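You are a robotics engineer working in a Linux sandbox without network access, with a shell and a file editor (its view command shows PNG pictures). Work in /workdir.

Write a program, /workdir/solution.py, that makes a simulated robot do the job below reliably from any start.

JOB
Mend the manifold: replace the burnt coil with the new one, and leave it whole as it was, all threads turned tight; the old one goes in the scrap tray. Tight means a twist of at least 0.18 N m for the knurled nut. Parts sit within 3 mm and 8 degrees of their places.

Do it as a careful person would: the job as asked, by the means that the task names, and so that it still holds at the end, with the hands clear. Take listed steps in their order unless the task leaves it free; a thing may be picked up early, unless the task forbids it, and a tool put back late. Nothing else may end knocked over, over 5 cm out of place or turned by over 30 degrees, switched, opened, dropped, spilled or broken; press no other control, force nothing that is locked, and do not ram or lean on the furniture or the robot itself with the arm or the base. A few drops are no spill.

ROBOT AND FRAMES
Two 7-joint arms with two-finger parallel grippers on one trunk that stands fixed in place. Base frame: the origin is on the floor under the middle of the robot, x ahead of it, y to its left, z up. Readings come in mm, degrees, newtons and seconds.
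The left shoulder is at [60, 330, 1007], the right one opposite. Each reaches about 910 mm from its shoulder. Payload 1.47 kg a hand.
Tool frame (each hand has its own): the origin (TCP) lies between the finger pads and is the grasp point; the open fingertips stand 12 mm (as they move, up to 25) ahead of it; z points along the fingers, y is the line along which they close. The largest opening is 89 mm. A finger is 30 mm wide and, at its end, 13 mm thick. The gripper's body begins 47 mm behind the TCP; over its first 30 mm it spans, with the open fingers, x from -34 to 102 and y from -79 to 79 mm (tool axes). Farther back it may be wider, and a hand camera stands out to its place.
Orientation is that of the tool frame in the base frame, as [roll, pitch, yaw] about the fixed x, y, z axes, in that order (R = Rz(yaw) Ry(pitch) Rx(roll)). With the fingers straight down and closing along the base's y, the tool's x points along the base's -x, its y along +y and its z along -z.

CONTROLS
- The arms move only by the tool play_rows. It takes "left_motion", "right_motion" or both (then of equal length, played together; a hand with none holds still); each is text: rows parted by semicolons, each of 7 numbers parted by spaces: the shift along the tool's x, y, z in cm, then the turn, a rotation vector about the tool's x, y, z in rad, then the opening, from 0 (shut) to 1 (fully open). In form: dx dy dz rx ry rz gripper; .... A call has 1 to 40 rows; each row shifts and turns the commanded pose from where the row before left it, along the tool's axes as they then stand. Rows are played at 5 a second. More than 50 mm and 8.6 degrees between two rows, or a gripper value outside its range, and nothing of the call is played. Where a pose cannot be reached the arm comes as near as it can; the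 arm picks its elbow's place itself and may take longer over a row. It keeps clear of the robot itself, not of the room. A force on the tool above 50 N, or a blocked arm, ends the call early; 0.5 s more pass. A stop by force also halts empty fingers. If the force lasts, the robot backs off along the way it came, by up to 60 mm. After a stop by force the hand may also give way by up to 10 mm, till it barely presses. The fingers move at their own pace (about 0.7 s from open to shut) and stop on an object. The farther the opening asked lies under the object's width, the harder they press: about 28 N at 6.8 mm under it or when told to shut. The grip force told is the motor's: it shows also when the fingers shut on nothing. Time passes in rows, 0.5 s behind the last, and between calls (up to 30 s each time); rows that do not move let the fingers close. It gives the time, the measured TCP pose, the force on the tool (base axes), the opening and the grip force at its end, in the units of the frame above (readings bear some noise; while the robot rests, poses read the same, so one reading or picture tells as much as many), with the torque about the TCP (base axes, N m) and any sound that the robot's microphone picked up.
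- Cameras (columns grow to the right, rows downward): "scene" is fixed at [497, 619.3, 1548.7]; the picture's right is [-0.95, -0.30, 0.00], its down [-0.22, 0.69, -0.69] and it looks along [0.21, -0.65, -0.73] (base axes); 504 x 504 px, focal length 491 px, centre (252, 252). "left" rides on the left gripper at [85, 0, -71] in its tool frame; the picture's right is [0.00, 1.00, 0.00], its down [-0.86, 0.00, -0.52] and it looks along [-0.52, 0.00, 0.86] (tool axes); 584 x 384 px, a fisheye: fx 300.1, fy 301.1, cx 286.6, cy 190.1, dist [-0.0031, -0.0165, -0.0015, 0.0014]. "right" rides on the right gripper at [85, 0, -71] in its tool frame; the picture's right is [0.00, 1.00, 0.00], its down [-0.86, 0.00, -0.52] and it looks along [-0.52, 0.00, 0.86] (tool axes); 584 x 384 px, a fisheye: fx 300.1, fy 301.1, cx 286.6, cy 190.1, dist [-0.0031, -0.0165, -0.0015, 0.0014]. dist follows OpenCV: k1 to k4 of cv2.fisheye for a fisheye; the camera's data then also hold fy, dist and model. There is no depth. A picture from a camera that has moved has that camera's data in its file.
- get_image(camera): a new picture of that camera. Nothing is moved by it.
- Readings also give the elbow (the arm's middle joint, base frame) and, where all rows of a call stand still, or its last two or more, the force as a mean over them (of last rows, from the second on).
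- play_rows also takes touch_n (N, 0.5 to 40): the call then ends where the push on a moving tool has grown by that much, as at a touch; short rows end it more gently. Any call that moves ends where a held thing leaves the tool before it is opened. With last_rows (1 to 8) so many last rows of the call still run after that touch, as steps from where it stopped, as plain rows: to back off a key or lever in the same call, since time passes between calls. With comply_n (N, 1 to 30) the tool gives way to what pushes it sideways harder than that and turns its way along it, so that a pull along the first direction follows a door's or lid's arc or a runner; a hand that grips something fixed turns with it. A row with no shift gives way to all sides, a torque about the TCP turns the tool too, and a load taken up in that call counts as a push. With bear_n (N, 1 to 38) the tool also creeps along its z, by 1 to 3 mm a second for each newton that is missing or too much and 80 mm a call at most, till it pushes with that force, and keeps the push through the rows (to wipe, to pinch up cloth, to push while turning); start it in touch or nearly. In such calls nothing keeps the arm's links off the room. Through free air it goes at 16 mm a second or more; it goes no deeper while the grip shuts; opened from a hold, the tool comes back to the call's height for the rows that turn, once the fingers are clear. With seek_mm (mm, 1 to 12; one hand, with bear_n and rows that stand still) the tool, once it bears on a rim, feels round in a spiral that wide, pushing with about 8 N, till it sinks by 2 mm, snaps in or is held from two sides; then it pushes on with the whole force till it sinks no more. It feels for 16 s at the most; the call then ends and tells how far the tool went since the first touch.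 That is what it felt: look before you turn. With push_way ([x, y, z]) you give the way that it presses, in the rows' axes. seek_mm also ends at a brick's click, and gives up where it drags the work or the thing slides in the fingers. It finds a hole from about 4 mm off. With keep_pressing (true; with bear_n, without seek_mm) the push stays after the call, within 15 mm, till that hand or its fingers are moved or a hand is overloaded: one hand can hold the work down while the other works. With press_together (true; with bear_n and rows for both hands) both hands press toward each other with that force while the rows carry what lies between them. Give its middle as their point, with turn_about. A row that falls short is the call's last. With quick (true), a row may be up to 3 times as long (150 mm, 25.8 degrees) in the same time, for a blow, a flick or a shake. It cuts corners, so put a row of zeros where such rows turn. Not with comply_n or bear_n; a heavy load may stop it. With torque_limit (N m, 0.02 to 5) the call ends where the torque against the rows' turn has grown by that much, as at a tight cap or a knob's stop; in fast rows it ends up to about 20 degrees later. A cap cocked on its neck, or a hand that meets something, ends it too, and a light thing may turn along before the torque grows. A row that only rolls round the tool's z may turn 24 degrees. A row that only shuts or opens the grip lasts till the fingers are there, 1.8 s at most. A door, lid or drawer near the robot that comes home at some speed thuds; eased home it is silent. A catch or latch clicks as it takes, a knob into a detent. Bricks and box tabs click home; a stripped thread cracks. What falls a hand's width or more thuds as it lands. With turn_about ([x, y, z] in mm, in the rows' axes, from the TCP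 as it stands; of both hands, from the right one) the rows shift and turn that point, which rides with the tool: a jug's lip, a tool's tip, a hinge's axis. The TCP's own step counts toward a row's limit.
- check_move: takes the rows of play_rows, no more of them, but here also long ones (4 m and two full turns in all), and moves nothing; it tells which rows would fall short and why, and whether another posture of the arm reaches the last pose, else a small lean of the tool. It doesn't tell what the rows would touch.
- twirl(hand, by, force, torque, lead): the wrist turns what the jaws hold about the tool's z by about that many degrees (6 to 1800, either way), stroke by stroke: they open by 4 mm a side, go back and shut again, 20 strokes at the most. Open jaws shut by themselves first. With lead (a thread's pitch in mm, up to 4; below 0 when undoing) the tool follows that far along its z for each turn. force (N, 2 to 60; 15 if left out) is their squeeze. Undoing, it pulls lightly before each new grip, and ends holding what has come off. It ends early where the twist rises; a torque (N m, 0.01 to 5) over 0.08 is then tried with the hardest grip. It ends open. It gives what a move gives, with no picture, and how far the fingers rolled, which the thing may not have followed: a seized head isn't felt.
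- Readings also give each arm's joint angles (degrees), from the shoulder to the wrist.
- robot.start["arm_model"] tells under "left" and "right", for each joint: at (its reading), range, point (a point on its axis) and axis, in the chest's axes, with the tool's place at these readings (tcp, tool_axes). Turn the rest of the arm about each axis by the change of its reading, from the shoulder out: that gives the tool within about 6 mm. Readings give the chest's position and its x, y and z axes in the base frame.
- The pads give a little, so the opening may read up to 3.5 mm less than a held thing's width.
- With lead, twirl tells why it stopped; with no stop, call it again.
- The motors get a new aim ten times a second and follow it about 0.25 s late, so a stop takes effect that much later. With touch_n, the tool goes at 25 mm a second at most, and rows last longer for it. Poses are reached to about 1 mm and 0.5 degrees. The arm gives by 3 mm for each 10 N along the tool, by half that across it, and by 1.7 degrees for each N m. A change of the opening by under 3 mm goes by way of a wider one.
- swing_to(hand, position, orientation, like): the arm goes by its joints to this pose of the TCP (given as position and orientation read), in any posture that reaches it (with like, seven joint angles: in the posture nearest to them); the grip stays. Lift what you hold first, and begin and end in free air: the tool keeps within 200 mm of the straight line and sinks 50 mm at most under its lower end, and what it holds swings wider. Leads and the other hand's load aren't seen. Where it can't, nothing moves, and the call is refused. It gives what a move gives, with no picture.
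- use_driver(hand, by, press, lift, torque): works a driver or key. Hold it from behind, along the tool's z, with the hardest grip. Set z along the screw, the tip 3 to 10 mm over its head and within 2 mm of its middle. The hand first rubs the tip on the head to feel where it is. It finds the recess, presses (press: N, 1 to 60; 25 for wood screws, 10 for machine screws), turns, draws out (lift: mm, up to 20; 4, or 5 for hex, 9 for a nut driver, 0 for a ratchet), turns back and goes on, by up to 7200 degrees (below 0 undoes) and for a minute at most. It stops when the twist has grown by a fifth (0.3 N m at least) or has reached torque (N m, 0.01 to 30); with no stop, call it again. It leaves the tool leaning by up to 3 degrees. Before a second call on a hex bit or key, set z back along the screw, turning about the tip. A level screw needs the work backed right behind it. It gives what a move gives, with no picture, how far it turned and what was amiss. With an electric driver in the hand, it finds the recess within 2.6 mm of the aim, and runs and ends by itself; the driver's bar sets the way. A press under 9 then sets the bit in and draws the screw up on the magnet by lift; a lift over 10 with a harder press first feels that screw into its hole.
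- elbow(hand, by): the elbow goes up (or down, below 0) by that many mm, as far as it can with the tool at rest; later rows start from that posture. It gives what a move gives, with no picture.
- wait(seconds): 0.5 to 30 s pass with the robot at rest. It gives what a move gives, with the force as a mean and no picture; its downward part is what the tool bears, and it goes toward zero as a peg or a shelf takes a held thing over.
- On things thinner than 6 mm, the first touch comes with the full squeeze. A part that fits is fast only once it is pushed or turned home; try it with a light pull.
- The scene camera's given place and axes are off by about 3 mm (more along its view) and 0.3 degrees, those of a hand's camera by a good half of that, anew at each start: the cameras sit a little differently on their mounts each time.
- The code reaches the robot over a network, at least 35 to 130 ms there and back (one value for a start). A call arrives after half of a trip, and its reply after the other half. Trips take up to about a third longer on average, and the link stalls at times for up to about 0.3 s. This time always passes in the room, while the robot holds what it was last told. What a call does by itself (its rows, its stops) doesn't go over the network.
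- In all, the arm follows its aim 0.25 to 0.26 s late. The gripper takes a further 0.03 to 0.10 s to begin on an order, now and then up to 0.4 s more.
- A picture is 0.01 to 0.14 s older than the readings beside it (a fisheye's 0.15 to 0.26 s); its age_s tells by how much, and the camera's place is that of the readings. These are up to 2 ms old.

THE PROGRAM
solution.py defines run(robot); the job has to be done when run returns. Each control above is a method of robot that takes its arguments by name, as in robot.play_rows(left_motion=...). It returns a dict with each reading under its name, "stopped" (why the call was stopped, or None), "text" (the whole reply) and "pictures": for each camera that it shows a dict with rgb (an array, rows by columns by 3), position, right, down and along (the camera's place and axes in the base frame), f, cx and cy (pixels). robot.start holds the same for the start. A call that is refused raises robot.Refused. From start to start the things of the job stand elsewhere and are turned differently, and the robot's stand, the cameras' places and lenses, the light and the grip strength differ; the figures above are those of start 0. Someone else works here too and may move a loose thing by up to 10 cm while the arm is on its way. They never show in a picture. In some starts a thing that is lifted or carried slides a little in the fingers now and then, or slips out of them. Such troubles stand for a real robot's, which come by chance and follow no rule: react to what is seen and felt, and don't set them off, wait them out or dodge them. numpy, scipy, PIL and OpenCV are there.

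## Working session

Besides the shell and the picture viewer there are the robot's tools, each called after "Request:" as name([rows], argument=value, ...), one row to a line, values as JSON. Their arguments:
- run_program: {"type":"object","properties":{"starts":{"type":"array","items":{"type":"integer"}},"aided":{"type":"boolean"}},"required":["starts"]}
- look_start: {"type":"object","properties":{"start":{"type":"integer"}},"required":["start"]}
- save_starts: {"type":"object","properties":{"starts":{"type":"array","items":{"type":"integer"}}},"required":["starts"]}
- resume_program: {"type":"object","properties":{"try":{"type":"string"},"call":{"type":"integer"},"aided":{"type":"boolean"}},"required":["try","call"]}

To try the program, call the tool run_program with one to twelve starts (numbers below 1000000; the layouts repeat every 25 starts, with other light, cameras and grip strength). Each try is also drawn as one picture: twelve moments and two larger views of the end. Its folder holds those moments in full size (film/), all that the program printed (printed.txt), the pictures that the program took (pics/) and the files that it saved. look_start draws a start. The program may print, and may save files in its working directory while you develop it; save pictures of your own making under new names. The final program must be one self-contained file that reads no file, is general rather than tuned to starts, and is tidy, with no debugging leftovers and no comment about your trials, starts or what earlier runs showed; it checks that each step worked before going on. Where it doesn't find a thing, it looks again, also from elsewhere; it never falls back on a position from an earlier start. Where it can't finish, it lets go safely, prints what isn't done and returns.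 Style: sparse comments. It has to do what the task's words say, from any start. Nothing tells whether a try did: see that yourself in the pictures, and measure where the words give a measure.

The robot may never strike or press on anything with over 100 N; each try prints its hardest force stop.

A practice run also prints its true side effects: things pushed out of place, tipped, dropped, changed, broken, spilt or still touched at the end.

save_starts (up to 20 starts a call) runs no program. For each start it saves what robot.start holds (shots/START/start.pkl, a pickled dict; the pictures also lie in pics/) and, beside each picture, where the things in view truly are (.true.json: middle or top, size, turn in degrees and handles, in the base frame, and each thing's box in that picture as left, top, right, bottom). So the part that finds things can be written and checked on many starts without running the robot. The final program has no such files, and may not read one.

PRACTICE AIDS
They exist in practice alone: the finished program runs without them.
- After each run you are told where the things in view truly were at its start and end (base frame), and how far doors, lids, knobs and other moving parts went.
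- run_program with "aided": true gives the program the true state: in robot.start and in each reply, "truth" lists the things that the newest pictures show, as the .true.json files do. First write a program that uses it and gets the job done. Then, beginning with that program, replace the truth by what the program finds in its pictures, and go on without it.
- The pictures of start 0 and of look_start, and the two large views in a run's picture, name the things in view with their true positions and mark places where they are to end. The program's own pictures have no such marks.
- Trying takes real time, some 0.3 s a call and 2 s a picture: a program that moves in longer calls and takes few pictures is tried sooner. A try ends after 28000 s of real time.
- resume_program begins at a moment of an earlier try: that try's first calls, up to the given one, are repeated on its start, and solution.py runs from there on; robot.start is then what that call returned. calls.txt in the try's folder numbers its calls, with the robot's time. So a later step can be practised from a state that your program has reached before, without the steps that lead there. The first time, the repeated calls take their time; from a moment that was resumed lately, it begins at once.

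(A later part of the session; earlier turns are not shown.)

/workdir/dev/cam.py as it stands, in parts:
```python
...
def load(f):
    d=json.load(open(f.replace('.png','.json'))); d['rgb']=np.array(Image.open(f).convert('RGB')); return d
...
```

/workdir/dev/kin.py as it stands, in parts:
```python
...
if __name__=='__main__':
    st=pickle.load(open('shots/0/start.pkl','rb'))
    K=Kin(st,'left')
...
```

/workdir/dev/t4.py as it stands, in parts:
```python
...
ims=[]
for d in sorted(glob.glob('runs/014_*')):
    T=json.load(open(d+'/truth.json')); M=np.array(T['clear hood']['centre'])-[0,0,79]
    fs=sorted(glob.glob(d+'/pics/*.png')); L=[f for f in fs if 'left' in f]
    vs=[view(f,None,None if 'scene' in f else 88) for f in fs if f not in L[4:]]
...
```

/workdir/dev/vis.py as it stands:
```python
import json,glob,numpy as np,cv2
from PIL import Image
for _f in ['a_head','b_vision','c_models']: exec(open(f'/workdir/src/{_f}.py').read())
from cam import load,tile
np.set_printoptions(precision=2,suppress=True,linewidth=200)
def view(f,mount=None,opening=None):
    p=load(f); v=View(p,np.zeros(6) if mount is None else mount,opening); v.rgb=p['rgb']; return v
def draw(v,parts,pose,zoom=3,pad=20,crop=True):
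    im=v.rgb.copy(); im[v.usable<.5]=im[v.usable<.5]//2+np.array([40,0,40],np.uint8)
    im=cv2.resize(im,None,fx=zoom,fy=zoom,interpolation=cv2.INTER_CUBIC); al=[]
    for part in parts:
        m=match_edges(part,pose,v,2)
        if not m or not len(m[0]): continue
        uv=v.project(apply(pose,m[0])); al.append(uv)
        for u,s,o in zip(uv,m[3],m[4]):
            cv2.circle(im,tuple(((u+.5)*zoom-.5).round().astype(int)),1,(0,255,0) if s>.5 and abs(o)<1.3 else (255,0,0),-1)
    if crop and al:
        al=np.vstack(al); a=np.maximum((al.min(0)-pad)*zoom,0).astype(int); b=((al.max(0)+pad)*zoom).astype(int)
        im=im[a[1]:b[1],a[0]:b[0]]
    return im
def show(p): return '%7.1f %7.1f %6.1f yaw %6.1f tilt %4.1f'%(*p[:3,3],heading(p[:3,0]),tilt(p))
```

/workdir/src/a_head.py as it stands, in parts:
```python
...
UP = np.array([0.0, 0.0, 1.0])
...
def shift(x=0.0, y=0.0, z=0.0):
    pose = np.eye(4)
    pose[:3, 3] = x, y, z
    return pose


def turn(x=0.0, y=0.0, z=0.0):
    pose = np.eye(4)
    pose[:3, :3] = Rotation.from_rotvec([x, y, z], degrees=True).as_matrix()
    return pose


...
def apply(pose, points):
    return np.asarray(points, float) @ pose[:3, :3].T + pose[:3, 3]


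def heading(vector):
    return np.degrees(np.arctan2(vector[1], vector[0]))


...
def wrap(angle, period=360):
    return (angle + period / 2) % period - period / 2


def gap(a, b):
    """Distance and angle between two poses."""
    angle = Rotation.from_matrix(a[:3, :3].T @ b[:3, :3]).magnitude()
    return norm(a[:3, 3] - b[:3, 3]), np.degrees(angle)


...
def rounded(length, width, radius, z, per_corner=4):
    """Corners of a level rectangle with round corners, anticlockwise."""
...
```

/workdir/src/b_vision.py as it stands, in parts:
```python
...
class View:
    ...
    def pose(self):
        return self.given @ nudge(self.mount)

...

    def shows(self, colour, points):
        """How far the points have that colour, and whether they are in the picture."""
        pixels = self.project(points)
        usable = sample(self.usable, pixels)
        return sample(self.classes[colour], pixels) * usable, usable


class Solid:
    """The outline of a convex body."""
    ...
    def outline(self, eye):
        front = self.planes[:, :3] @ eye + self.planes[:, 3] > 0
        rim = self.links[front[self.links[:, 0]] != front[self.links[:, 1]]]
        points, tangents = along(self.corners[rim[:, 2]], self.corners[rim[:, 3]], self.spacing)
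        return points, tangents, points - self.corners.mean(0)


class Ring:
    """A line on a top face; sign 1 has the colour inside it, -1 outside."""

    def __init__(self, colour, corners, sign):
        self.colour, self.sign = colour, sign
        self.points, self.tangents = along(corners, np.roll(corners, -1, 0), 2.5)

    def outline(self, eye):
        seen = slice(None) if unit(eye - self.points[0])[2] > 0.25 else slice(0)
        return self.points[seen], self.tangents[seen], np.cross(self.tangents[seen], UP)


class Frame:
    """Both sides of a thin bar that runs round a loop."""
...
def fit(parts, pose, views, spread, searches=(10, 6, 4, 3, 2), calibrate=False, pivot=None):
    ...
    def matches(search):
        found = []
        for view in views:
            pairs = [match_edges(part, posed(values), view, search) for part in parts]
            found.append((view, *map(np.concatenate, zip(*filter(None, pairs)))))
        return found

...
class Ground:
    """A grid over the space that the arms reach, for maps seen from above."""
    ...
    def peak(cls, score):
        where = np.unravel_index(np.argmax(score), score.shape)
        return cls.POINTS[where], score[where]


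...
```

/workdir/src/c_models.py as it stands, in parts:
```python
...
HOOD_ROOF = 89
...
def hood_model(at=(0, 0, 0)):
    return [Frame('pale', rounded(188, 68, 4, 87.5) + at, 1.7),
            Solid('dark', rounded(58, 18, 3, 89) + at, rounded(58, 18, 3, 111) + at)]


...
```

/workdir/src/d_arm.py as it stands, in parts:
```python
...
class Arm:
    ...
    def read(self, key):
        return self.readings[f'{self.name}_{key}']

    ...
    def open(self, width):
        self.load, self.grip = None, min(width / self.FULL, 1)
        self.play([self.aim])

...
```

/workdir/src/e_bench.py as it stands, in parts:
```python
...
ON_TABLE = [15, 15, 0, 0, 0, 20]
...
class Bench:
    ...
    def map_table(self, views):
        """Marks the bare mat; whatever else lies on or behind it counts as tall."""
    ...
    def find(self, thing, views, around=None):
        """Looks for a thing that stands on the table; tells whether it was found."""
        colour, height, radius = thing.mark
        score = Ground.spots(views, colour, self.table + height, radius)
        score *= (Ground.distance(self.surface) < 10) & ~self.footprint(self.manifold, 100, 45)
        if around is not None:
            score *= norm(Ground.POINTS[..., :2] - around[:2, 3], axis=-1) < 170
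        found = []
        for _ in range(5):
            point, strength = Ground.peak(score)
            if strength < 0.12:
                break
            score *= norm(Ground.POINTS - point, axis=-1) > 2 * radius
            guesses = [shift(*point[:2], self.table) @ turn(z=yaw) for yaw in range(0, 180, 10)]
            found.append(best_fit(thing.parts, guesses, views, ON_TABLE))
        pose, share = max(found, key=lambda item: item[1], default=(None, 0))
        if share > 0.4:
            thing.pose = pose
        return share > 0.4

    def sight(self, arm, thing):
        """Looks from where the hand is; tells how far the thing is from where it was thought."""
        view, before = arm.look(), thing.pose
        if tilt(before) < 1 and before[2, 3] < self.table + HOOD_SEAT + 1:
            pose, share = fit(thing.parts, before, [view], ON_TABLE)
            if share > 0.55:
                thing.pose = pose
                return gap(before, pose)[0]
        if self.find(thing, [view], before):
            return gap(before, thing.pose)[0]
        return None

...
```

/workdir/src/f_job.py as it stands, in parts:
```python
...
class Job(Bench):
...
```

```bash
            self.arm = self.arms[bool(self.manifold[1, 3] < 0)]
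            helper = self.other(self.arm)
            helper.move(helper.home)
            point = self.manifold[:3, 3] - 40 * unit((self.manifold[:3, 3] - self.arm.shoulder) * [1, 1, 0])
            near = self.views_round(point, 250)
            guess, _ = spot_manifold(near, self.table + np.arange(-30, 31, 10))
            self.manifold, share = fit(manifold_model(hood=True), guess, near,
                                       [20, 20, 20, 0, 0, 5], calibrate=True)
            if share > 0.35:
                break
        else:
            raise Trouble('the manifold was not found')
        self.fixed = [((-122, -70, 0), (122, 70, 28)), ((-92, -32, 0), (92, 32, SEAT))]
        self.fixed += [((k * STEM_PITCH - 13, -17, 0), (k * STEM_PITCH + 13, 17, STEM_TIP + 1))
                       for k in (-1, 0, 1)]
        self.hood.pose = raised(self.manifold, HOOD_SEAT)
        views = views + near + [helper.look(), self.scene()]
        self.map_table(views)
        for thing in (self.tray, self.new):
            self.find(thing, views)

    def feel_height(self):
        """Touches the hood's roof, which tells how high the camera truly sits."""
        arm = self.arm
        arm.open(44)
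        plan = self.plan_grasp(arm, self.hood, [0])
        if plan is None:
            raise Trouble('the hood cannot be got at')
        self.travel(arm, raised(plan[0], 30))
        touched = arm.probe(-42)
        error = arm.pose[2, 3] - fingertip(arm.opening) - (self.table + HOOD_SEAT + HOOD_ROOF)
        if not touched or abs(error) > 8:
            raise Trouble('the hood is not where it was seen')
        arm.mount[:3] -= error * HAND_CAMERA[2, :3]
        self.manifold = raised(self.manifold, error)
        for thing in self.things:
            if thing.pose is not None:
                thing.pose = raised(thing.pose, error)

    def lift_hood(self):
        if not self.on_table(self.hood):
            self.fetch(self.arm, self.hood)
            self.arm.rise(STEM_TIP - HOOD_SEAT + 6, 12)
            self.check_hold(self.arm)
            self.park(self.arm)

    def on_table(self, thing):
        """Whether the thing stands on the table; one that fell is looked for first."""
        if thing.pose is None:
            self.search(self.arm, thing)
        return thing.pose[2, 3] < self.table + TRAY_FLOOR + 1

    def inspect(self):
        """Measures the open manifold from close by and tells the burnt coil by its colour."""
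        views = self.views_round(self.manifold[:3, 3], STEM_TIP + 55)
        blue = []
        for stem in (-1, 0, 1):
            body = apply(self.manifold, block((-10, -14, 4), (10, 14, 24), 5) + (stem * STEM_PITCH, 0, SEAT))
            blue.append(np.mean([view.shows('blue', body[None])[0] for view in views]))
        self.stem = int(np.argmin(blue)) - 1
        pose, share = fit(manifold_model(empty=[self.stem]), self.manifold, views,
                          [3, 3, 0, 0, 0, 1], (5, 3, 2, 2), calibrate=True)
        if share < 0.45 or min(blue) > 0.6 * sorted(blue)[1]:
            raise Trouble('the burnt coil cannot be told from the others')
        self.manifold = pose
        self.old.pose, self.nut.pose = self.place(SEAT), self.place(SEAT + COIL_HEIGHT)

    def over_nut(self, rise=0.0):
        """Where the hand grips the nut on its stem, turned as it is now."""
        point = self.place(SEAT + COIL_HEIGHT + 1.5 + fingertip(26) + rise)[:3, 3]
        return downward(point, heading(self.arm.aim[:3, 1]) - 90)

    def regrip_nut(self, wrist, rise):
        """Opens, turns the wrist to that angle and grips the nut again."""
        arm = self.arm
        arm.open(37)
        arm.roll(wrist - arm.wrist)
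        arm.move(self.over_nut(rise))
        if abs(arm.shut() - 25.5) > 2.5:
            raise Trouble('the fingers missed the nut')

    def reach_nut(self, rise):
        arm = self.arm
        arm.open(37)
        self.travel(arm, self.over_nut(rise + 25))
        if arm.probe(-25) and arm.pose[2, 3] > self.over_nut(rise + 2.5)[2, 3]:
            raise Trouble('the fingers met something on the way to the nut')

    def undo_nut(self):
        arm, nut = self.arm, self.nut
        if self.on_table(nut):
            return
        rise = nut.pose[2, 3] - self.place(SEAT + COIL_HEIGHT)[2, 3]
        self.reach_nut(rise)
        for _ in range(16):
            self.regrip_nut(-WRIST_LIMIT, rise)
            gain = 2 * WRIST_LIMIT * THREAD_PITCH / 360
            arm.roll(2 * WRIST_LIMIT, gain)
            rise += gain
            nut.pose = self.place(SEAT + COIL_HEIGHT + rise)
            nut.held = inv(arm.pose) @ nut.pose
            if not arm.probe(4, force=4):
                arm.load = nut
                arm.rise(18, 10)
                self.check_hold(arm)
                return self.park(arm)
            nut.held = None
        raise Trouble('the nut does not come off')

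    def pull_coil(self):
        arm, old = self.arm, self.old
        arm.open(42)
        tool = min((old.pose @ downward((0, 0, old.contact + 14), yaw) for yaw in (90, 270)),
                   key=lambda pose: abs(arm.twist(pose)))
        self.travel(arm, raised(tool, 40))
        self.grasp(arm, old, tool, 26)
        arm.rise(STEM_TIP - SEAT + 12, 10)
        self.check_hold(arm)

    def plan_drop(self, arm, held, most_lean):
        options = []
        for x, y in [(0, 0), (-20, 0), (20, 0), (0, -12), (0, 12)]:
            point = apply(self.tray.pose, (x, y, TRAY_FLOOR))
            for yaw in heading(self.tray.pose[:3, 0]) + np.arange(0, 360, 15):
                for by in range(0, most_lean + 1, 5):
                    pose = shift(*point) @ turn(z=yaw) @ turn(y=by) @ self.squared(held)
                    options.append((pose, 0.4 * by + 0.3 * np.hypot(x, y)))
        return self.best(arm, options, 42, rise=90)

    @staticmethod
    def squared(held):
        """The tool's pose over an upright thing at the origin, closing along y."""
        tool = inv(held)
        return turn(z=90 - heading(tool[:3, 1])) @ tool

    def in_tray(self):
        local = apply(inv(self.tray.pose), self.old.pose[:3, 3])
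        return abs(local[0]) < 50 and abs(local[1]) < 35

    def scrap_coil(self):
        arm, old = self.arm, self.old
        if self.tray.pose is None:
            self.search(arm, self.tray)
        if self.on_table(old):
            nearest = min(self.arms, key=lambda hand: norm(self.tray.pose[:3, 3] - hand.shoulder))
            arm = nearest if self.plan_grasp(nearest, old, [0, 10, 20]) else self.other(nearest)
            self.fetch(arm, old)
        else:
            self.pull_coil()
        for _ in range(5):
            plan = self.plan_drop(arm, old.held, 15)
            if plan is None:
                self.park(arm, self.other(arm))
                arm = self.other(arm)
                self.fetch(arm, old)
                continue
            self.travel(arm, raised(plan[0], 90))
            moved = self.sight(arm, self.tray)
            if moved is None:
                self.search(arm, self.tray)
            elif moved < 6:
                self.set_down(arm, plan[0], self.table + TRAY_FLOOR)
                if self.sight(arm, self.tray) is None or not self.in_tray():
                    raise Trouble('the burnt coil is not in the tray')
                return
        raise Trouble('the tray cannot be got at')

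    def present(self, thing, seats, height):
        """Holds the thing level over one of its seats, allowing for how it sits in the fingers."""
        arm = self.arm
        seat = min(seats, key=lambda seat: abs(arm.twist(seat @ inv(thing.held))))
        self.travel(arm, raised(seat, height) @ inv(thing.held))
        for _ in range(4):
            slid = self.check_hold(arm)
            arm.move(raised(seat, height) @ inv(thing.held), 10)
            if slid < 2.5:
                break
        return seat

    def standing(self, thing, seat):
        """How high the held thing is over its seat."""
        self.check_hold(self.arm)
        return (self.arm.pose @ thing.held)[2, 3] - seat[2, 3]

    def insert(self, thing, seat, height):
        """Lowers the held thing on to its seat, feeling about where it catches."""
        arm = self.arm
        for _ in range(4):
            seat = self.present(thing, [seat, seat @ turn(z=180)], height)
            arm.probe(-height - 8, force=4)
            if self.standing(thing, seat) > 2:
                arm.play([arm.aim] * 2, bear_n=8, seek_mm=5, push_way=list(-arm.aim[2, :3]))
                arm.probe(-height, force=4)
            left = self.standing(thing, seat)
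            if left < 2:
                self.release(arm, 45)
                return
            arm.rise(height - left, 10)
        raise Trouble(f'the {thing.name} does not go home')

    def check_seated(self, thing, seat):
        pose, share = fit(thing.parts, seat, [self.arm.look()], [3, 3, 3, 0, 0, 5])
        thing.pose = pose
        if share < 0.4 or gap(pose, seat)[0] > 2.5 or gap(pose, seat)[1] > 5:
            raise Trouble(f'the {thing.name} does not sit right')
        thing.pose = seat

    def fit_coil(self):
        self.fetch(self.arm, self.new)
        self.insert(self.new, self.place(SEAT), STEM_TIP - SEAT + 14)
        self.check_seated(self.new, self.place(SEAT))

    def start_nut(self):
        """Sets the nut on the stem and turns it until a light pull shows that the thread holds."""
        arm, nut = self.arm, self.nut
        self.fetch(arm, nut)
        for _ in range(4):
            seat = self.place(STEM_TIP)
            seats = [seat @ turn(z=yaw) for yaw in range(0, 360, 5)]
            seat = min(seats, key=lambda seat: abs(arm.twist(seat @ inv(nut.held)) - 120))
            self.present(nut, [seat], 14)
            arm.probe(-26)
            if self.standing(nut, seat) > -2:
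                arm.play([arm.aim] * 2, bear_n=6, seek_mm=4, push_way=list(-arm.aim[2, :3]))
            for _ in range(2):
                start = inv(seat) @ arm.aim
                angles = np.linspace(0, -WRIST_LIMIT - arm.wrist, 40)[1:]
                arm.play([seat @ turn(z=angle) @ start for angle in angles], bear_n=3)
                rise = (arm.pose @ nut.held)[2, 3] - self.place(SEAT + COIL_HEIGHT)[2, 3]
                if arm.probe(4, force=4):
                    nut.pose, nut.held = self.place(SEAT + COIL_HEIGHT + rise), None
                    return arm.open(37)
                start = inv(seat) @ arm.aim
                arm.play([seat @ turn(z=-angle) @ start for angle in angles])
                arm.probe(-10)
            arm.rise(18, 10)
        raise Trouble('the nut does not take the thread')

    def snug(self, zero):
        """Turns on in small steps; tells whether the nut got tight."""
        arm = self.arm
        for _ in range(14):
            torque = arm.torque() - zero
            if torque > TIGHT:
                return True
            if arm.wrist < -WRIST_LIMIT - 12:
                break
            arm.roll(-np.clip(100 * (TIGHT - torque) + 2, 3, 10))
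        return False

    def tighten_nut(self):
        arm, nut = self.arm, self.nut
        seat = self.place(SEAT + COIL_HEIGHT)
        rise = max(nut.pose[2, 3] - seat[2, 3], 0)
        if gap(arm.aim, self.over_nut(rise))[0] > 15:
            self.reach_nut(rise)
        zero = arm.torque(6)
        for _ in range(18):
            self.regrip_nut(WRIST_LIMIT, rise)
            gain = 2 * WRIST_LIMIT * THREAD_PITCH / 360
            met = arm.roll(-2 * WRIST_LIMIT, -gain, 23 if rise > 2.5 else 12, torque_limit=0.1)
            rise = max(rise - gain, 0)
            nut.pose = raised(seat, rise)
            if (met or arm.torque(2) - zero > 0.1) and self.snug(zero):
                arm.open(40)
                arm.rise(45)
                return self.check_seated(nut, seat)
        raise Trouble('the nut does not get tight')

    def close_hood(self):
        seat = raised(self.manifold, HOOD_SEAT)
        self.fetch(self.arm, self.hood)
        self.insert(self.hood, seat, STEM_TIP - HOOD_SEAT + 9)
        self.check_seated(self.hood, seat)

    def make_safe(self):
        """Empties both hands and lifts them clear."""
        for arm in self.arms:
            if arm.load:
                try:
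                    self.park(arm)
                except Trouble:
                    arm.probe(-150)
                    self.release(arm)
            if self.room is not None and arm.aim[2, 3] < self.table + 170:
                arm.open(max(arm.opening + 10, 40))
                arm.rise(self.table + 170 - arm.aim[2, 3])

    def attempt(self, step):
        for tries_left in range(4, -1, -1):
            try:
                return step()
            except Trouble:
                if not tries_left:
                    raise
                self.make_safe()

    def run(self):
        steps = [
            ('find the manifold', self.survey),
            ('measure its height', self.feel_height),
            ('take the hood off', self.lift_hood),
            ('tell the burnt coil', self.inspect),
            ('undo the nut', self.undo_nut),
            ('put the burnt coil in the tray', self.scrap_coil),
            ('fit the new coil', self.fit_coil),
            ('start the nut', self.start_nut),
            ('tighten the nut', self.tighten_nut),
            ('put the hood back', self.close_hood),
        ]
        try:
            while steps:
                self.attempt(steps[0][1])
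                steps.pop(0)
            print('The manifold is mended.')
        except (Trouble, self.robot.Refused) as why:
            print(f'Stopped: {why}. Not done: ' + '; '.join(name for name, _ in steps) + '.')
        try:
            self.make_safe()
            if self.room is not None:
                for arm in self.arms:
                    self.go_home(arm)
        except (Trouble, self.robot.Refused) as why:
            print(f'The hands may not be clear: {why}.')


def run(robot):
    Job(robot).run()
E
cat > dev/debug.py <<'E'


# ---- development wrapper ----
import json as _json, pickle as _pickle, os as _os, time as _time, functools as _ft, traceback as _tb, glob as _glob
np.set_printoptions(precision=2, suppress=True, linewidth=200)
_S = {'n': 0, 't': 0, 'truth': None, 'pic': '', 'depth': 0}
def _p(p): return 'None' if p is None else '(%.1f %.1f %.1f y%.1f t%.1f)' % (*p[:3, 3], heading(p[:3, 0]), tilt(p))
def _f(v):
    if isinstance(v, np.ndarray) and v.shape == (4, 4): return _p(v)
    if isinstance(v, (Thing, Arm)): return v.name
    if isinstance(v, (float, np.floating)): return '%.2f' % v
    if isinstance(v, tuple): return '(' + ' '.join(map(_f, v)) + ')'
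    if isinstance(v, (list, range, View)): return '.'
    return str(v)[:60]
def _log(*a):
    _S['log'].write('%4d %6.1f ' % (_S['n'], _S['t']) + '  ' * _S['depth'] + ' '.join(map(str, a)) + '\n'); _S['log'].flush()
class _Robot:
    def __init__(s, robot, old, upto):
        s.robot, s.old, s.upto, s.Refused = robot, old, upto, robot.Refused
        s.start = old[0][2] if old else robot.start
        s.out = open('replies.pkl', 'wb'); s.save('start', {}, s.start)
    def save(s, name, kw, r):
        r = dict(r); r['pictures'] = {c: {**p, 'rgb': cv2.imencode('.png', np.asarray(p['rgb']))[1]} for c, p in r.get('pictures', {}).items()}
        _pickle.dump((name, kw, r), s.out); s.out.flush()
    def __getattr__(s, name):
        def call(**kw):
            _S['n'] += 1
            if _S['n'] <= s.upto:
                n, k, r = s.old[_S['n']]
                if n != name: raise RuntimeError('replay diverged at %d: %s vs %s' % (_S['n'], n, name))
            else: r = getattr(s.robot, name)(**kw)
            s.save(name, kw, r)
            _S['t'] = r.get('time', _S['t'])
            if name == 'get_image':
                _S['truth'] = r.get('truth')
                _log('IMG', kw['camera'])
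            elif name != 'check_move':
                h = 'right' if 'right_motion' in kw else 'left'
                ex = [l for l in r['text'].split('\n') if not l.startswith(('right_', 'chest', 'left_', 'time', 'left joints', 'stopped', 'stops so'))]
                rows = kw.get(h + '_motion', '')
                _log('>', h[0], rows.count(';') + 1, {k: v for k, v in kw.items() if 'motion' not in k and k != 'push_way'} or '', r[h + '_position'], 'j7', r[h + '_joint angles'][6], 'F', r.get(h + '_mean force', r[h + '_ft_force']), 'tz', r[h + '_ft_torque'][2], 'w', r[h + '_gripper_width'], r[h + '_grasp_force'],
                     (r['stopped'] or '').split('; the commanded')[0].replace('the force on the tool changed by as much as was asked', 'TOUCH')[:200], ex or '')
            return r
        return call
def _load(f):
    out = []
    with open(f, 'rb') as h:
        while True:
            try: n, k, r = _pickle.load(h)
            except EOFError: return out
            for p in r['pictures'].values(): p['rgb'] = cv2.imdecode(p['rgb'], -1)
            out.append((n, k, r))
_TN = {'nut': 'knurled nut', 'hood': 'clear hood', 'tray': 'scrap tray'}
def _cmp(thing, pose):
    if not _S['truth'] or pose is None: return ''
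    c = apply(pose, (thing.points.max(0) + thing.points.min(0)) / 2)
    ts = [t for t in _S['truth'] if t['name'] == _TN.get(thing.name, thing.name) and 'centre' in t]
    if not ts: return 'not in truth'
    t = min(ts, key=lambda t: norm(c - t['centre']))
    return 'ERR %s yaw %.1f tilt %.1f/%s' % (c - t['centre'], wrap(heading(pose[:3, 0]) - t['yaw'], 180) if thing.name != 'nut' else 0, tilt(pose), t['tilt'])
def _wrapm(cls, name):
    f = getattr(cls, name)
    @_ft.wraps(f)
    def g(self, *a, **k):
        _log(name, *map(_f, a)); _S['depth'] += 1
        try: r = f(self, *a, **k)
        except Trouble as e:
            if not hasattr(e, 'told'): e.told = 1; _log('TROUBLE', e); print('%d %.0fs TROUBLE %s' % (_S['n'], _S['t'], str(e)[:90]))
            raise
        finally: _S['depth'] -= 1
        ex = ''
        if name == 'check_hold' and a[0].load:
            t = a[0].load; ex = '%s held %s %s' % (t.name, _p(turn(y=180) @ t.held), _cmp(t, a[0].pose @ t.held))
        if name in ('sight', 'find', 'check_seated', 'search'):
            t = [x for x in a if isinstance(x, Thing)][0]; ex = '%s %s %s' % (t.name, _p(t.pose), _cmp(t, t.pose))
        if name in ('survey', 'feel_height', 'inspect'): ex = 'M %s mount %s' % (_p(self.manifold), self.arm.mount)
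        if r is not None or ex: _log('=', name, _f(r), ex)
        return r
    setattr(cls, name, g)
for _c in (Bench, Job):
    for _n, _v in list(vars(_c).items()):
        if callable(_v) and not isinstance(_v, staticmethod) and _n not in ('__init__', 'other', 'scene', 'footprint', 'obstacles', 'clearance', 'best', 'lowered', 'place', 'over_nut', 'attempt', 'run', 'first_views', 'outlooks', 'on_table', 'seat', 'resting', 'grasps') and not _n.startswith('_'): _wrapm(_c, _n)
_fit = fit
def fit(parts, pose, views, *a, **k):
    r = _fit(parts, pose, views, *a, **k); _log('fit', _p(r[0]), '%.2f' % r[1]); return r
def run(robot, resume=RESUME):
    _S['log'] = open('log.txt', 'w')
    old = _load('/workdir/runs/%s/replies.pkl' % resume[0]) if resume else []
    _S['job'] = job = Job(_Robot(robot, old, resume[1] if resume else 0))
    job.run()
    print('calls %d time %.0f cpu %.0f' % (_S['n'], _S['t'], _time.process_time()))
E
cat > dev/build <<'E'
#!/bin/bash
# build [final | TRY CALL]
cd /workdir
if [ "$1" = final ]; then cat src/*.py > solution.py
else R=None; [ -n "$1" ] && R="('$1', $2)"; (cat src/*.py; echo "RESUME = $R"; cat dev/debug.py) > solution.py; fi
python3 -m py_compile solution.py && rm -rf __pycache__ && wc -l solution.py
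E
chmod +x dev/build; dev/build
```

```text
1355 solution.py
```

```bash
cd /workdir; wc -l src/*; cat > dev/t5.py <<'E'
from vis import *
import time,pickle
for _f in ['d_arm','e_bench','f_job']: exec(open(f'/workdir/src/{_f}.py').read())
_fit=fit; shares=[]
def fit(*a,**k):
    r=_fit(*a,**k); shares.append(round(float(r[1]),2)); return r
class R: start=pickle.load(open('shots/0/start.pkl','rb'))
for d in sorted(glob.glob('runs/014_*')):
    T=json.load(open(d+'/truth.json')); M=np.array(T['clear hood']['centre'])-[0,0,79]
    fs=sorted(glob.glob(d+'/pics/*.png')); L=[f for f in fs if 'left' in f]
    vs=[view(f,None,None if 'scene' in f else 88) for f in fs if f not in L[4:]]
    J=Job(R); J.manifold=shift(*M)@turn(z=-90); t=time.time(); J.map_table(vs)
    for th,n in [(J.new,'new coil'),(J.tray,'scrap tray')]:
        shares.clear(); ok=J.find(th,vs)
        print(d[9:],n,ok,(th.pose[:2,3]-T[n]['centre'][:2],wrap(heading(th.pose[:3,0])-T[n]['yaw'],180).round(1)) if ok and n in T else '',shares,'%.1fs'%(time.time()-t))
    shares.clear(); ok=J.find(J.new,[view(L[-1],None,88)],J.new.pose); n='new coil'
    print('     close',ok,J.new.pose[:2,3]-T[n]['centre'][:2],wrap(heading(J.new.pose[:3,0])-T[n]['yaw'],180).round(1),shares)
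E
dev/py dev/t5.py
```

```text
   96 src/a_head.py
  264 src/b_vision.py
  103 src/c_models.py
  145 src/d_arm.py
  283 src/e_bench.py
  372 src/f_job.py
 1263 total
start1 new coil True (array([1.11, 1.02]), np.float64(0.5)) [] 9.6s
start1 scrap tray True (array([-0.41, -1.82]), np.float64(0.5)) [] 11.1s
     close True [0.64 0.12] -0.3 []
start13 new coil True (array([229.99, 156.61]), np.float64(-77.9)) [] 9.5s
start13 scrap tray True  [] 10.8s
     close False [229.99 156.61] -77.9 []
start14 new coil True (array([-1.8 , -3.46]), np.float64(-1.4)) [] 10.4s
start14 scrap tray True  [] 11.8s
     close True [1.03 2.95] -0.2 []
start16 new coil False  [] 10.2s
start16 scrap tray True (array([-0.84,  0.84]), np.float64(-0.8)) [] 11.6sTraceback (most recent call last):
  File "/workdir/dev/t5.py", line 17, in <module>
    print('     close',ok,J.new.pose[:2,3]-T[n]['centre'][:2],wrap(heading(J.new.pose[:3,0])-T[n]['yaw'],180).round(1),shares)
                          ~~~~~~~~~~^^^^^^
TypeError: 'NoneType' object is not subscriptable
```

```bash
cd /workdir; python3 - <<'E'
s=open('src/e_bench.py').read()
s=s.replace("""            guesses = [shift(*point[:2], self.table) @ turn(z=yaw) for yaw in range(0, 180, 10)]
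            found.append(best_fit(thing.parts, guesses, views, ON_TABLE))
""","""            foot = shift(*point[:2], self.table)
            patch = apply(foot, thing.points)[None]
            view = max(views, key=lambda view: view.shows(colour, patch)[0].mean()
                       / np.sqrt(gap(view.pose, foot)[0] / view.focal[0]))
            guesses = [foot @ turn(z=yaw) for yaw in range(0, 180, 10)]
            found.append(best_fit(thing.parts, guesses, [view], ON_TABLE))
""")
open('src/e_bench.py','w').write(s)
s=open('dev/vis.py').read()
s=s.replace("['a_head','b_vision','c_models']","['a_head','b_vision','c_models','d_arm','e_bench','f_job']")
s+='''
import pickle,time
class R0: start=pickle.load(open('/workdir/shots/0/start.pkl','rb'))
shares=[]; _bf=best_fit
def best_fit(*a,**k):
    r=_bf(*a,**k); shares.append(round(float(r[1]),2)); return r
'''
open('dev/vis.py','w').write(s)
E
cat > dev/t5.py <<'E'
from vis import *
for d in sorted(glob.glob('runs/014_*')):
    T=json.load(open(d+'/truth.json')); M=np.array(T['clear hood']['centre'])-[0,0,79]
    fs=sorted(glob.glob(d+'/pics/*.png')); L=[f for f in fs if 'left' in f]
    vs=[view(f,None,None if 'scene' in f else 88) for f in fs if f not in L[4:]]
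    J=Job(R0); J.manifold=shift(*M)@turn(z=-90); t=time.time(); J.map_table(vs); o=d[9:]
    for th,n,v,ar in [(J.new,'new coil',vs,None),(J.tray,'scrap tray',vs,None),(J.new,'new coil',[view(L[-1],None,88)],shift(*T['new coil']['centre']))]:
        shares.clear(); ok=J.find(th,v,ar)
        o+=' | %s %s %s'%(ok,np.r_[th.pose[:2,3]-T[n]['centre'][:2],wrap(heading(th.pose[:3,0])-T[n]['yaw'],180)].round(1) if ok and n in T else '',shares)
    print(o,'%.1fs'%(time.time()-t))
E
dev/py dev/t5.py
```

```text
start1 | True [1.  1.4 0.7] [0.74, 0.24, 0.26, 0.12, 0.15] | True [ 0.6 -3.2  0.4] [0.68] | True [ 0.6  0.1 -0.3] [0.79] 1.8s
start13 | True [-2.8 10.5 -0.8] [0.77, 0.37, 0.23, 0.14, 0.25] | True  [0.57] | True [ 0.1 -0.7 -0.1] [0.81] 1.8s
start14 | True [ 3.6 -2.4  0.2] [0.81, 0.42, 0.45, 0.44, 0.29] | True  [0.72] | True [ 1.   3.  -0.2] [0.18, 0.74, 0.06] 2.2s
start16 | True [0.3 0.6 0.7] [0.76, 0.37, 0.36, 0.65, 0.14] | True [-1.3  1.  -0.4] [0.73] | False  [0.36, 0.12, 0.15, 0.16] 2.6s
start17 | True [-4.  -2.1  0.6] [0.74, 0.12, 0.42, 0.31, 0.25] | False  [0.28, 0.18] | True [ 1.  -2.4  0.5] [0.8, 0.14, 0.14, 0.15] 4.5s
start19 | True [ 1.2 -2.  -2.4] [0.77, 0.29, 0.22, 0.19, 0.12] | True [-0.3 -1.7  0.5] [0.94] | True [ 1.2  0.5 -0. ] [0.22, 0.85, 0.12] 4.1s
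start21 | True [-1.1 -0.8 -0.4] [0.81, 0.69, 0.23, 0.33, 0.2] | False  [0.38] | True [-0.4 -0.7 -1. ] [0.81, 0.21] 3.3s
start24 | True [-2.  -0.5  0.9] [0.81, 0.7, 0.25, 0.69, 0.38] | True [-4.4 -0.4  0.2] [0.8] | True [-1.1  0.4 -0.2] [0.79] 2.9s
start3 | True [-1.5 -1.8 -0.5] [0.75, 0.12, 0.31, 0.12, 0.35] | True [-1.5 -1.9  0.1] [0.57] | True [-1.  -0.2 -1. ] [0.81] 3.3s
start4 | True [2.8 1.5 0.8] [0.74, 0.48, 0.66, 0.26, 0.39] | True [-2.1  1.3 -2.9] [0.74] | True [ 1.7 -2.   0.4] [0.18, 0.81, 0.17] 3.7s
start7 | True [0.1 0.9 0.5] [0.74, 0.26, 0.38, 0.12, 0.13] | True  [0.8] | True [ 1.3  0.  -0. ] [0.78] 3.4s
start9 | True [ 2.6 -2.5  0.7] [0.74, 0.12, 0.43, 0.42, 0.26] | True [-1.5 -4.2 -0. ] [0.76] | True [-1.5 -0.7  0.4] [0.79] 3.4s
```

```bash
cd /workdir; python3 - <<'E'
s=open('src/e_bench.py').read()
i=s.index("            score *= norm(Ground.POINTS - point, axis=-1) > 2 * radius"); j=s.index("    def sight")
s=s[:i]+"""            near = norm(Ground.POINTS - point, axis=-1) < 1.8 * radius
            score *= ~near
            patch = Ground.POINTS[near] + (self.table + height) * UP
            view = max(views, key=lambda view: view.shows(colour, patch[None])[0].mean()
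                       * view.focal[0] / norm(view.pose[:3, 3] - patch[0]))
            point = np.average(patch, 0, view.shows(colour, patch[None])[0][0] + 1e-6)
            guesses = [shift(*point[:2], self.table) @ turn(z=yaw) for yaw in range(0, 180, 10)]
            pose, share = best_fit(thing.parts, guesses, [view], ON_TABLE)
            found.append((pose, share * thing.parts[0].stands_out(pose, view)))
        pose, quality = max(found, key=lambda item: item[1], default=(None, 0))
        if quality > 0.25:
            thing.pose = pose
        return quality > 0.25

"""+s[j:]
open('src/e_bench.py','w').write(s)
s=open('src/b_vision.py').read()
s=s.replace("""        return points, tangents, points - self.corners.mean(0)
""","""        return points, tangents, points - self.corners.mean(0)

    def stands_out(self, pose, view):
        \"\"\"The share of the outline that has the body's colour within it and not around it.\"\"\"
        points, _, outward = self.outline(apply(inv(pose), view.pose[:3, 3]))
        within, around = view.shows(self.colour, apply(pose, [points - 0.2 * outward,
                                                              points + 0.6 * outward]))[0]
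        return np.mean(within * (1 - around))
""")
open('src/b_vision.py','w').write(s)
s=open('src/c_models.py').read()
s=s.replace("""    return [Frame('pale', rounded(188, 68, 4, 87.5) + at, 1.7),
            Solid('dark', rounded(58, 18, 3, 89) + at, rounded(58, 18, 3, 111) + at)]""","""    return [Solid('dark', rounded(58, 18, 3, HOOD_ROOF) + at, rounded(58, 18, 3, 111) + at),
            Frame('pale', rounded(188, 68, 4, 87.5) + at, 1.7)]""")
open('src/c_models.py','w').write(s)
s=open('dev/vis.py').read()
s+='''_so=Solid.stands_out
def _so2(*a):
    r=_so(*a); shares[-1]='%.2f*%.2f'%(shares[-1],r) if shares and not isinstance(shares[-1],str) else r; return r
Solid.stands_out=_so2
'''
open('dev/vis.py','w').write(s)
E
dev/py dev/t5.py | tr -d "'"
```

```text
start1 | True [1.  1.4 0.7] [0.74*0.95, 0.24*0.62, 0.27*0.30, 0.13*0.30, 0.13*0.53] | True [-0.5 -1.9  0.6] [0.91*0.85] | True [ 0.6  0.1 -0.2] [0.79*0.83, 0.33*0.81] 1.9s
start13 | True [-2.8 10.5 -0.8] [0.77*0.94, 0.37*0.39, 0.13*0.23, 0.14*0.51, 0.26*0.63] | True  [0.58*1.00] | True [ 0.1 -0.7 -0.1] [0.81*0.83] 1.7s
start14 | True [ 3.6 -2.4  0.3] [0.81*1.00, 0.41*0.49, 0.47*0.52, 0.49*0.52, 0.29*0.56] | True  [0.70*1.00] | True [ 1.   2.9 -0.2] [0.19*0.63, 0.74*0.80, 0.10*0.31, 0.20*0.39] 2.3s
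start16 | True [0.3 0.6 0.5] [0.76*0.87, 0.37*0.45, 0.76*0.87, 0.36*0.45, 0.12*0.49] | True [-0.3  2.5 -0.4] [0.73*0.99] | True [ 0.1  0.5 -0.6] [0.81*1.00, 0.81*1.00, 0.25*0.62, 0.14*0.41] 2.2s
start17 | False  [0.46*0.53, 0.13*0.30, 0.42*0.33, 0.31*0.43, 0.26*0.62] | True  [0.99*0.85, 0.99*0.85] | True [ 1.1 -2.4  0.4] [0.80*0.83, 0.11*0.38, 0.12*0.38, 0.12*0.38] 4.1s
start19 | True [ 1.2 -2.  -1.8] [0.77*0.90, 0.28*0.43, 0.13*0.50, 0.23*0.61, 0.12*0.30] | True [-1.6 -1.3  0.2] [0.54*1.00] | True [1.2 0.5 0. ] [0.22*0.62, 0.85*0.84, 0.12*0.30] 3.6s
start21 | True [-1.1 -0.9 -0.4] [0.81*1.00, 0.69*0.22, 0.23*0.47, 0.33*0.46, 0.21*0.46] | True [ 1.3 -1.  -0.1] [0.71*0.86, 0.41*0.68] | True [-0.4 -0.7 -1. ] [0.81*0.84, 0.21*0.16] 3.4s
start24 | True [-2.  -0.5  0.9] [0.81*0.98, 0.71*0.31, 0.26*0.53, 0.69*0.27, 0.37*0.50] | True [-1.5 -1.5 -0.1] [0.76*1.00, 0.46*0.65] | True [-1.1  0.5 -0.1] [0.79*0.83] 3.0s
start3 | True [-0.7 -0.8  1.9] [0.77*0.86, 0.25*0.62, 0.31*0.46, 0.12*0.31, 0.58*0.30] | True [0.5 0.9 1.1] [0.92*0.85, 0.31*0.65] | True [-1.  -0.2 -1. ] [0.81*0.83] 3.4s
start4 | True [-1.1 -1.5  1.6] [0.76*0.86, 0.48*0.37, 0.65*0.39, 0.25*0.53, 0.40*0.53] | True [ 1.1 -1.6 -0.9] [0.67*0.97] | True [ 1.7 -2.   0.5] [0.27*0.70, 0.81*0.84, 0.17*0.29] 3.5s
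start7 | True [0.1 0.9 0.6] [0.74*0.85, 0.26*0.51, 0.38*0.42, 0.16*0.41, 0.13*0.25] | True  [0.79*1.00, 0.48*0.97] | True [ 1.3  0.  -0. ] [0.78*0.83] 3.7s
start9 | True [-3.1  1.2  1.2] [0.78*0.98, 0.15*0.37, 0.43*0.44, 0.41*0.53, 0.26*0.53] | True [-0.2 -1.7  1.2] [0.87*0.86] | True [-1.4 -0.7  0.3] [0.79*0.84] 2.9s
```

```bash
cd /workdir; python3 - <<'E'
s=open('src/e_bench.py').read()
i=s.index("        found = []\n        for _ in range(5):"); j=s.index("    def sight")
s=s[:i]+"""        for _ in range(6):
            point, strength = Ground.peak(score)
            if strength < 0.12:
                break
            distance = norm(Ground.POINTS - point, axis=-1)
            score *= distance > 1.5 * radius
            patch = Ground.POINTS[distance < 3 * radius] + (self.table + height) * UP
            inner = distance[distance < 3 * radius] < 1.8 * radius
            colours = [view.shows(colour, patch[None])[0][0] for view in views]
            view, seen = max(zip(views, colours), key=lambda item: (
                (item[1][inner].mean() - item[1][~inner].mean()) * item[0].magnification(patch[0])))
            point = np.average(patch, 0, seen * inner + 1e-6)
            guesses = [shift(*point[:2], self.table) @ turn(z=yaw) for yaw in range(0, 180, 10)]
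            pose, share = best_fit(thing.parts, guesses, [view], ON_TABLE)
            if share * thing.parts[0].stands_out(pose, view) > 0.35:
                thing.pose = pose
                return True
        return False

"""+s[j:]
open('src/e_bench.py','w').write(s)
s=open('src/b_vision.py').read()
s=s.replace("""    def shows(self""","""    def magnification(self, point):
        return self.focal[0] / norm(self.given[:3, 3] - point)

    def shows(self""")
open('src/b_vision.py','w').write(s)
E
dev/py dev/t5.py | tr -d "'" | cut -c1-170; dev/build
```

```text
start1 | True [1.  1.4 0.6] [0.74*0.95] | True [-0.5 -1.9  0.6] [0.91*0.85] | True [ 0.6  0.1 -0.2] [0.79*0.83] 2.0s
start13 | True [-2.8 10.5 -0.8] [0.77*0.94] | True  [0.58*1.00] | True [ 0.1 -0.7 -0.1] [0.81*0.83] 1.7s
start14 | True [ 3.6 -2.4  0.3] [0.81*1.00] | True  [0.70*1.00] | True [ 1.   2.9 -0.2] [0.19*0.63, 0.74*0.80] 1.9s
start16 | True [0.3 0.6 0.5] [0.76*0.87] | True [-0.3  2.5 -0.4] [0.72*0.99] | True [ 0.1  0.5 -0.7] [0.81*1.00] 1.8s
start17 | True [ 3.3 -1.5  2.9] [0.83*0.82] | True  [0.99*0.85] | True [ 1.1 -2.4  0.5] [0.80*0.83] 1.9s
start19 | True [ 1.2 -2.  -2.3] [0.76*0.90] | True [ 5.7 -3.5 -0.3] [0.77*1.00] | True [1.2 0.5 0. ] [0.22*0.62, 0.85*0.84] 2.0s
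start21 | True [-1.1 -0.9 -0.4] [0.81*1.00] | True [ 1.4 -1.  -0. ] [0.71*0.86] | True [-0.4 -0.7 -1. ] [0.81*0.84] 1.7s
start24 | True [-2.  -0.5  0.9] [0.81*0.98] | True [-4.4 -0.4  0.2] [0.80*0.85] | True [-1.1  0.5 -0.1] [0.79*0.83] 1.7s
start3 | True [-0.7 -0.8  1.9] [0.77*0.86] | True [0.5 0.9 1.1] [0.92*0.85] | True [-1.  -0.2 -1. ] [0.81*0.83] 1.7s
start4 | True [-1.3  0.7  0.8] [0.76*0.84] | True [ 4.3 -7.9 -0.4] [0.78*1.00] | True [ 1.7 -2.   0.4] [0.27*0.69, 0.81*0.84] 2.1s
start7 | True [0.1 0.9 0.6] [0.74*0.85] | True  [0.79*1.00] | True [ 1.3  0.  -0. ] [0.78*0.83] 1.8s
start9 | True [-3.1  1.2  1.2] [0.78*0.98] | True [-0.2 -1.7  1.2] [0.86*0.86] | True [-1.5 -0.7  0.4] [0.79*0.84] 1.7s
1371 solution.py
```

Request:
run_program(starts=[1], aided=true)

```text
start 1: the program ran to its end; ended at 1615 s after 1369 calls; force stops 0; side effects: none; picture: runs/015_start1/film.png
truly, at the start (base frame, mm): coil middle [675.0, 208.0, 812.0], turned -90.0 degrees; new coil middle [724.0, 350.0, 756.0], turned 73.0 degrees; coil middle [675.0, 92.0, 812.0], turned -90.0 degrees; clear hood middle [675.0, 150.0, 819.0], turned -90.0 degrees; knurled nut middle [675.0, 208.0, 834.0], turned -90.0 degrees; knurled nut middle [675.0, 150.0, 834.0], turned -90.0 degrees; knurled nut middle [675.0, 92.0, 834.0], turned -90.0 degrees; burnt coil middle [675.0, 150.0, 812.0], turned -90.0 degrees; scrap tray top [638.0, -126.0, 744.0], turned -60.0 degrees; scrap tray middle [638.0, -126.0, 757.0], turned -60.0 degrees
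truly, at the end (base frame, mm): coil middle [675.0, 208.0, 812.0], turned -90.0 degrees; new coil middle [675.0, 150.0, 812.0], turned 87.0 degrees; coil middle [675.0, 92.0, 812.0], turned -90.0 degrees; clear hood middle [648.0, 560.0, 795.0], turned -90.0 degrees; knurled nut middle [675.0, 208.0, 834.0], turned -90.0 degrees; knurled nut middle [675.0, 150.0, 834.0], turned -17.0 degrees; knurled nut middle [675.0, 92.0, 834.0], turned -90.0 degrees; burnt coil middle [636.0, -129.0, 760.0], turned -75.0 degrees; scrap tray top [638.0, -126.0, 744.0], turned -60.0 degrees
508 687s TROUBLE the nut does not sit right
635 823s TROUBLE the nut does not sit right
701 893s TROUBLE the nut does not sit right
1243 1476s TROUBLE the nut does not sit right
1366 1608s TROUBLE the nut does not sit right
Stopped: the nut does not sit right. Not done: tighten the nut; put the hood back.
calls 1369 time 1615 cpu 26
```

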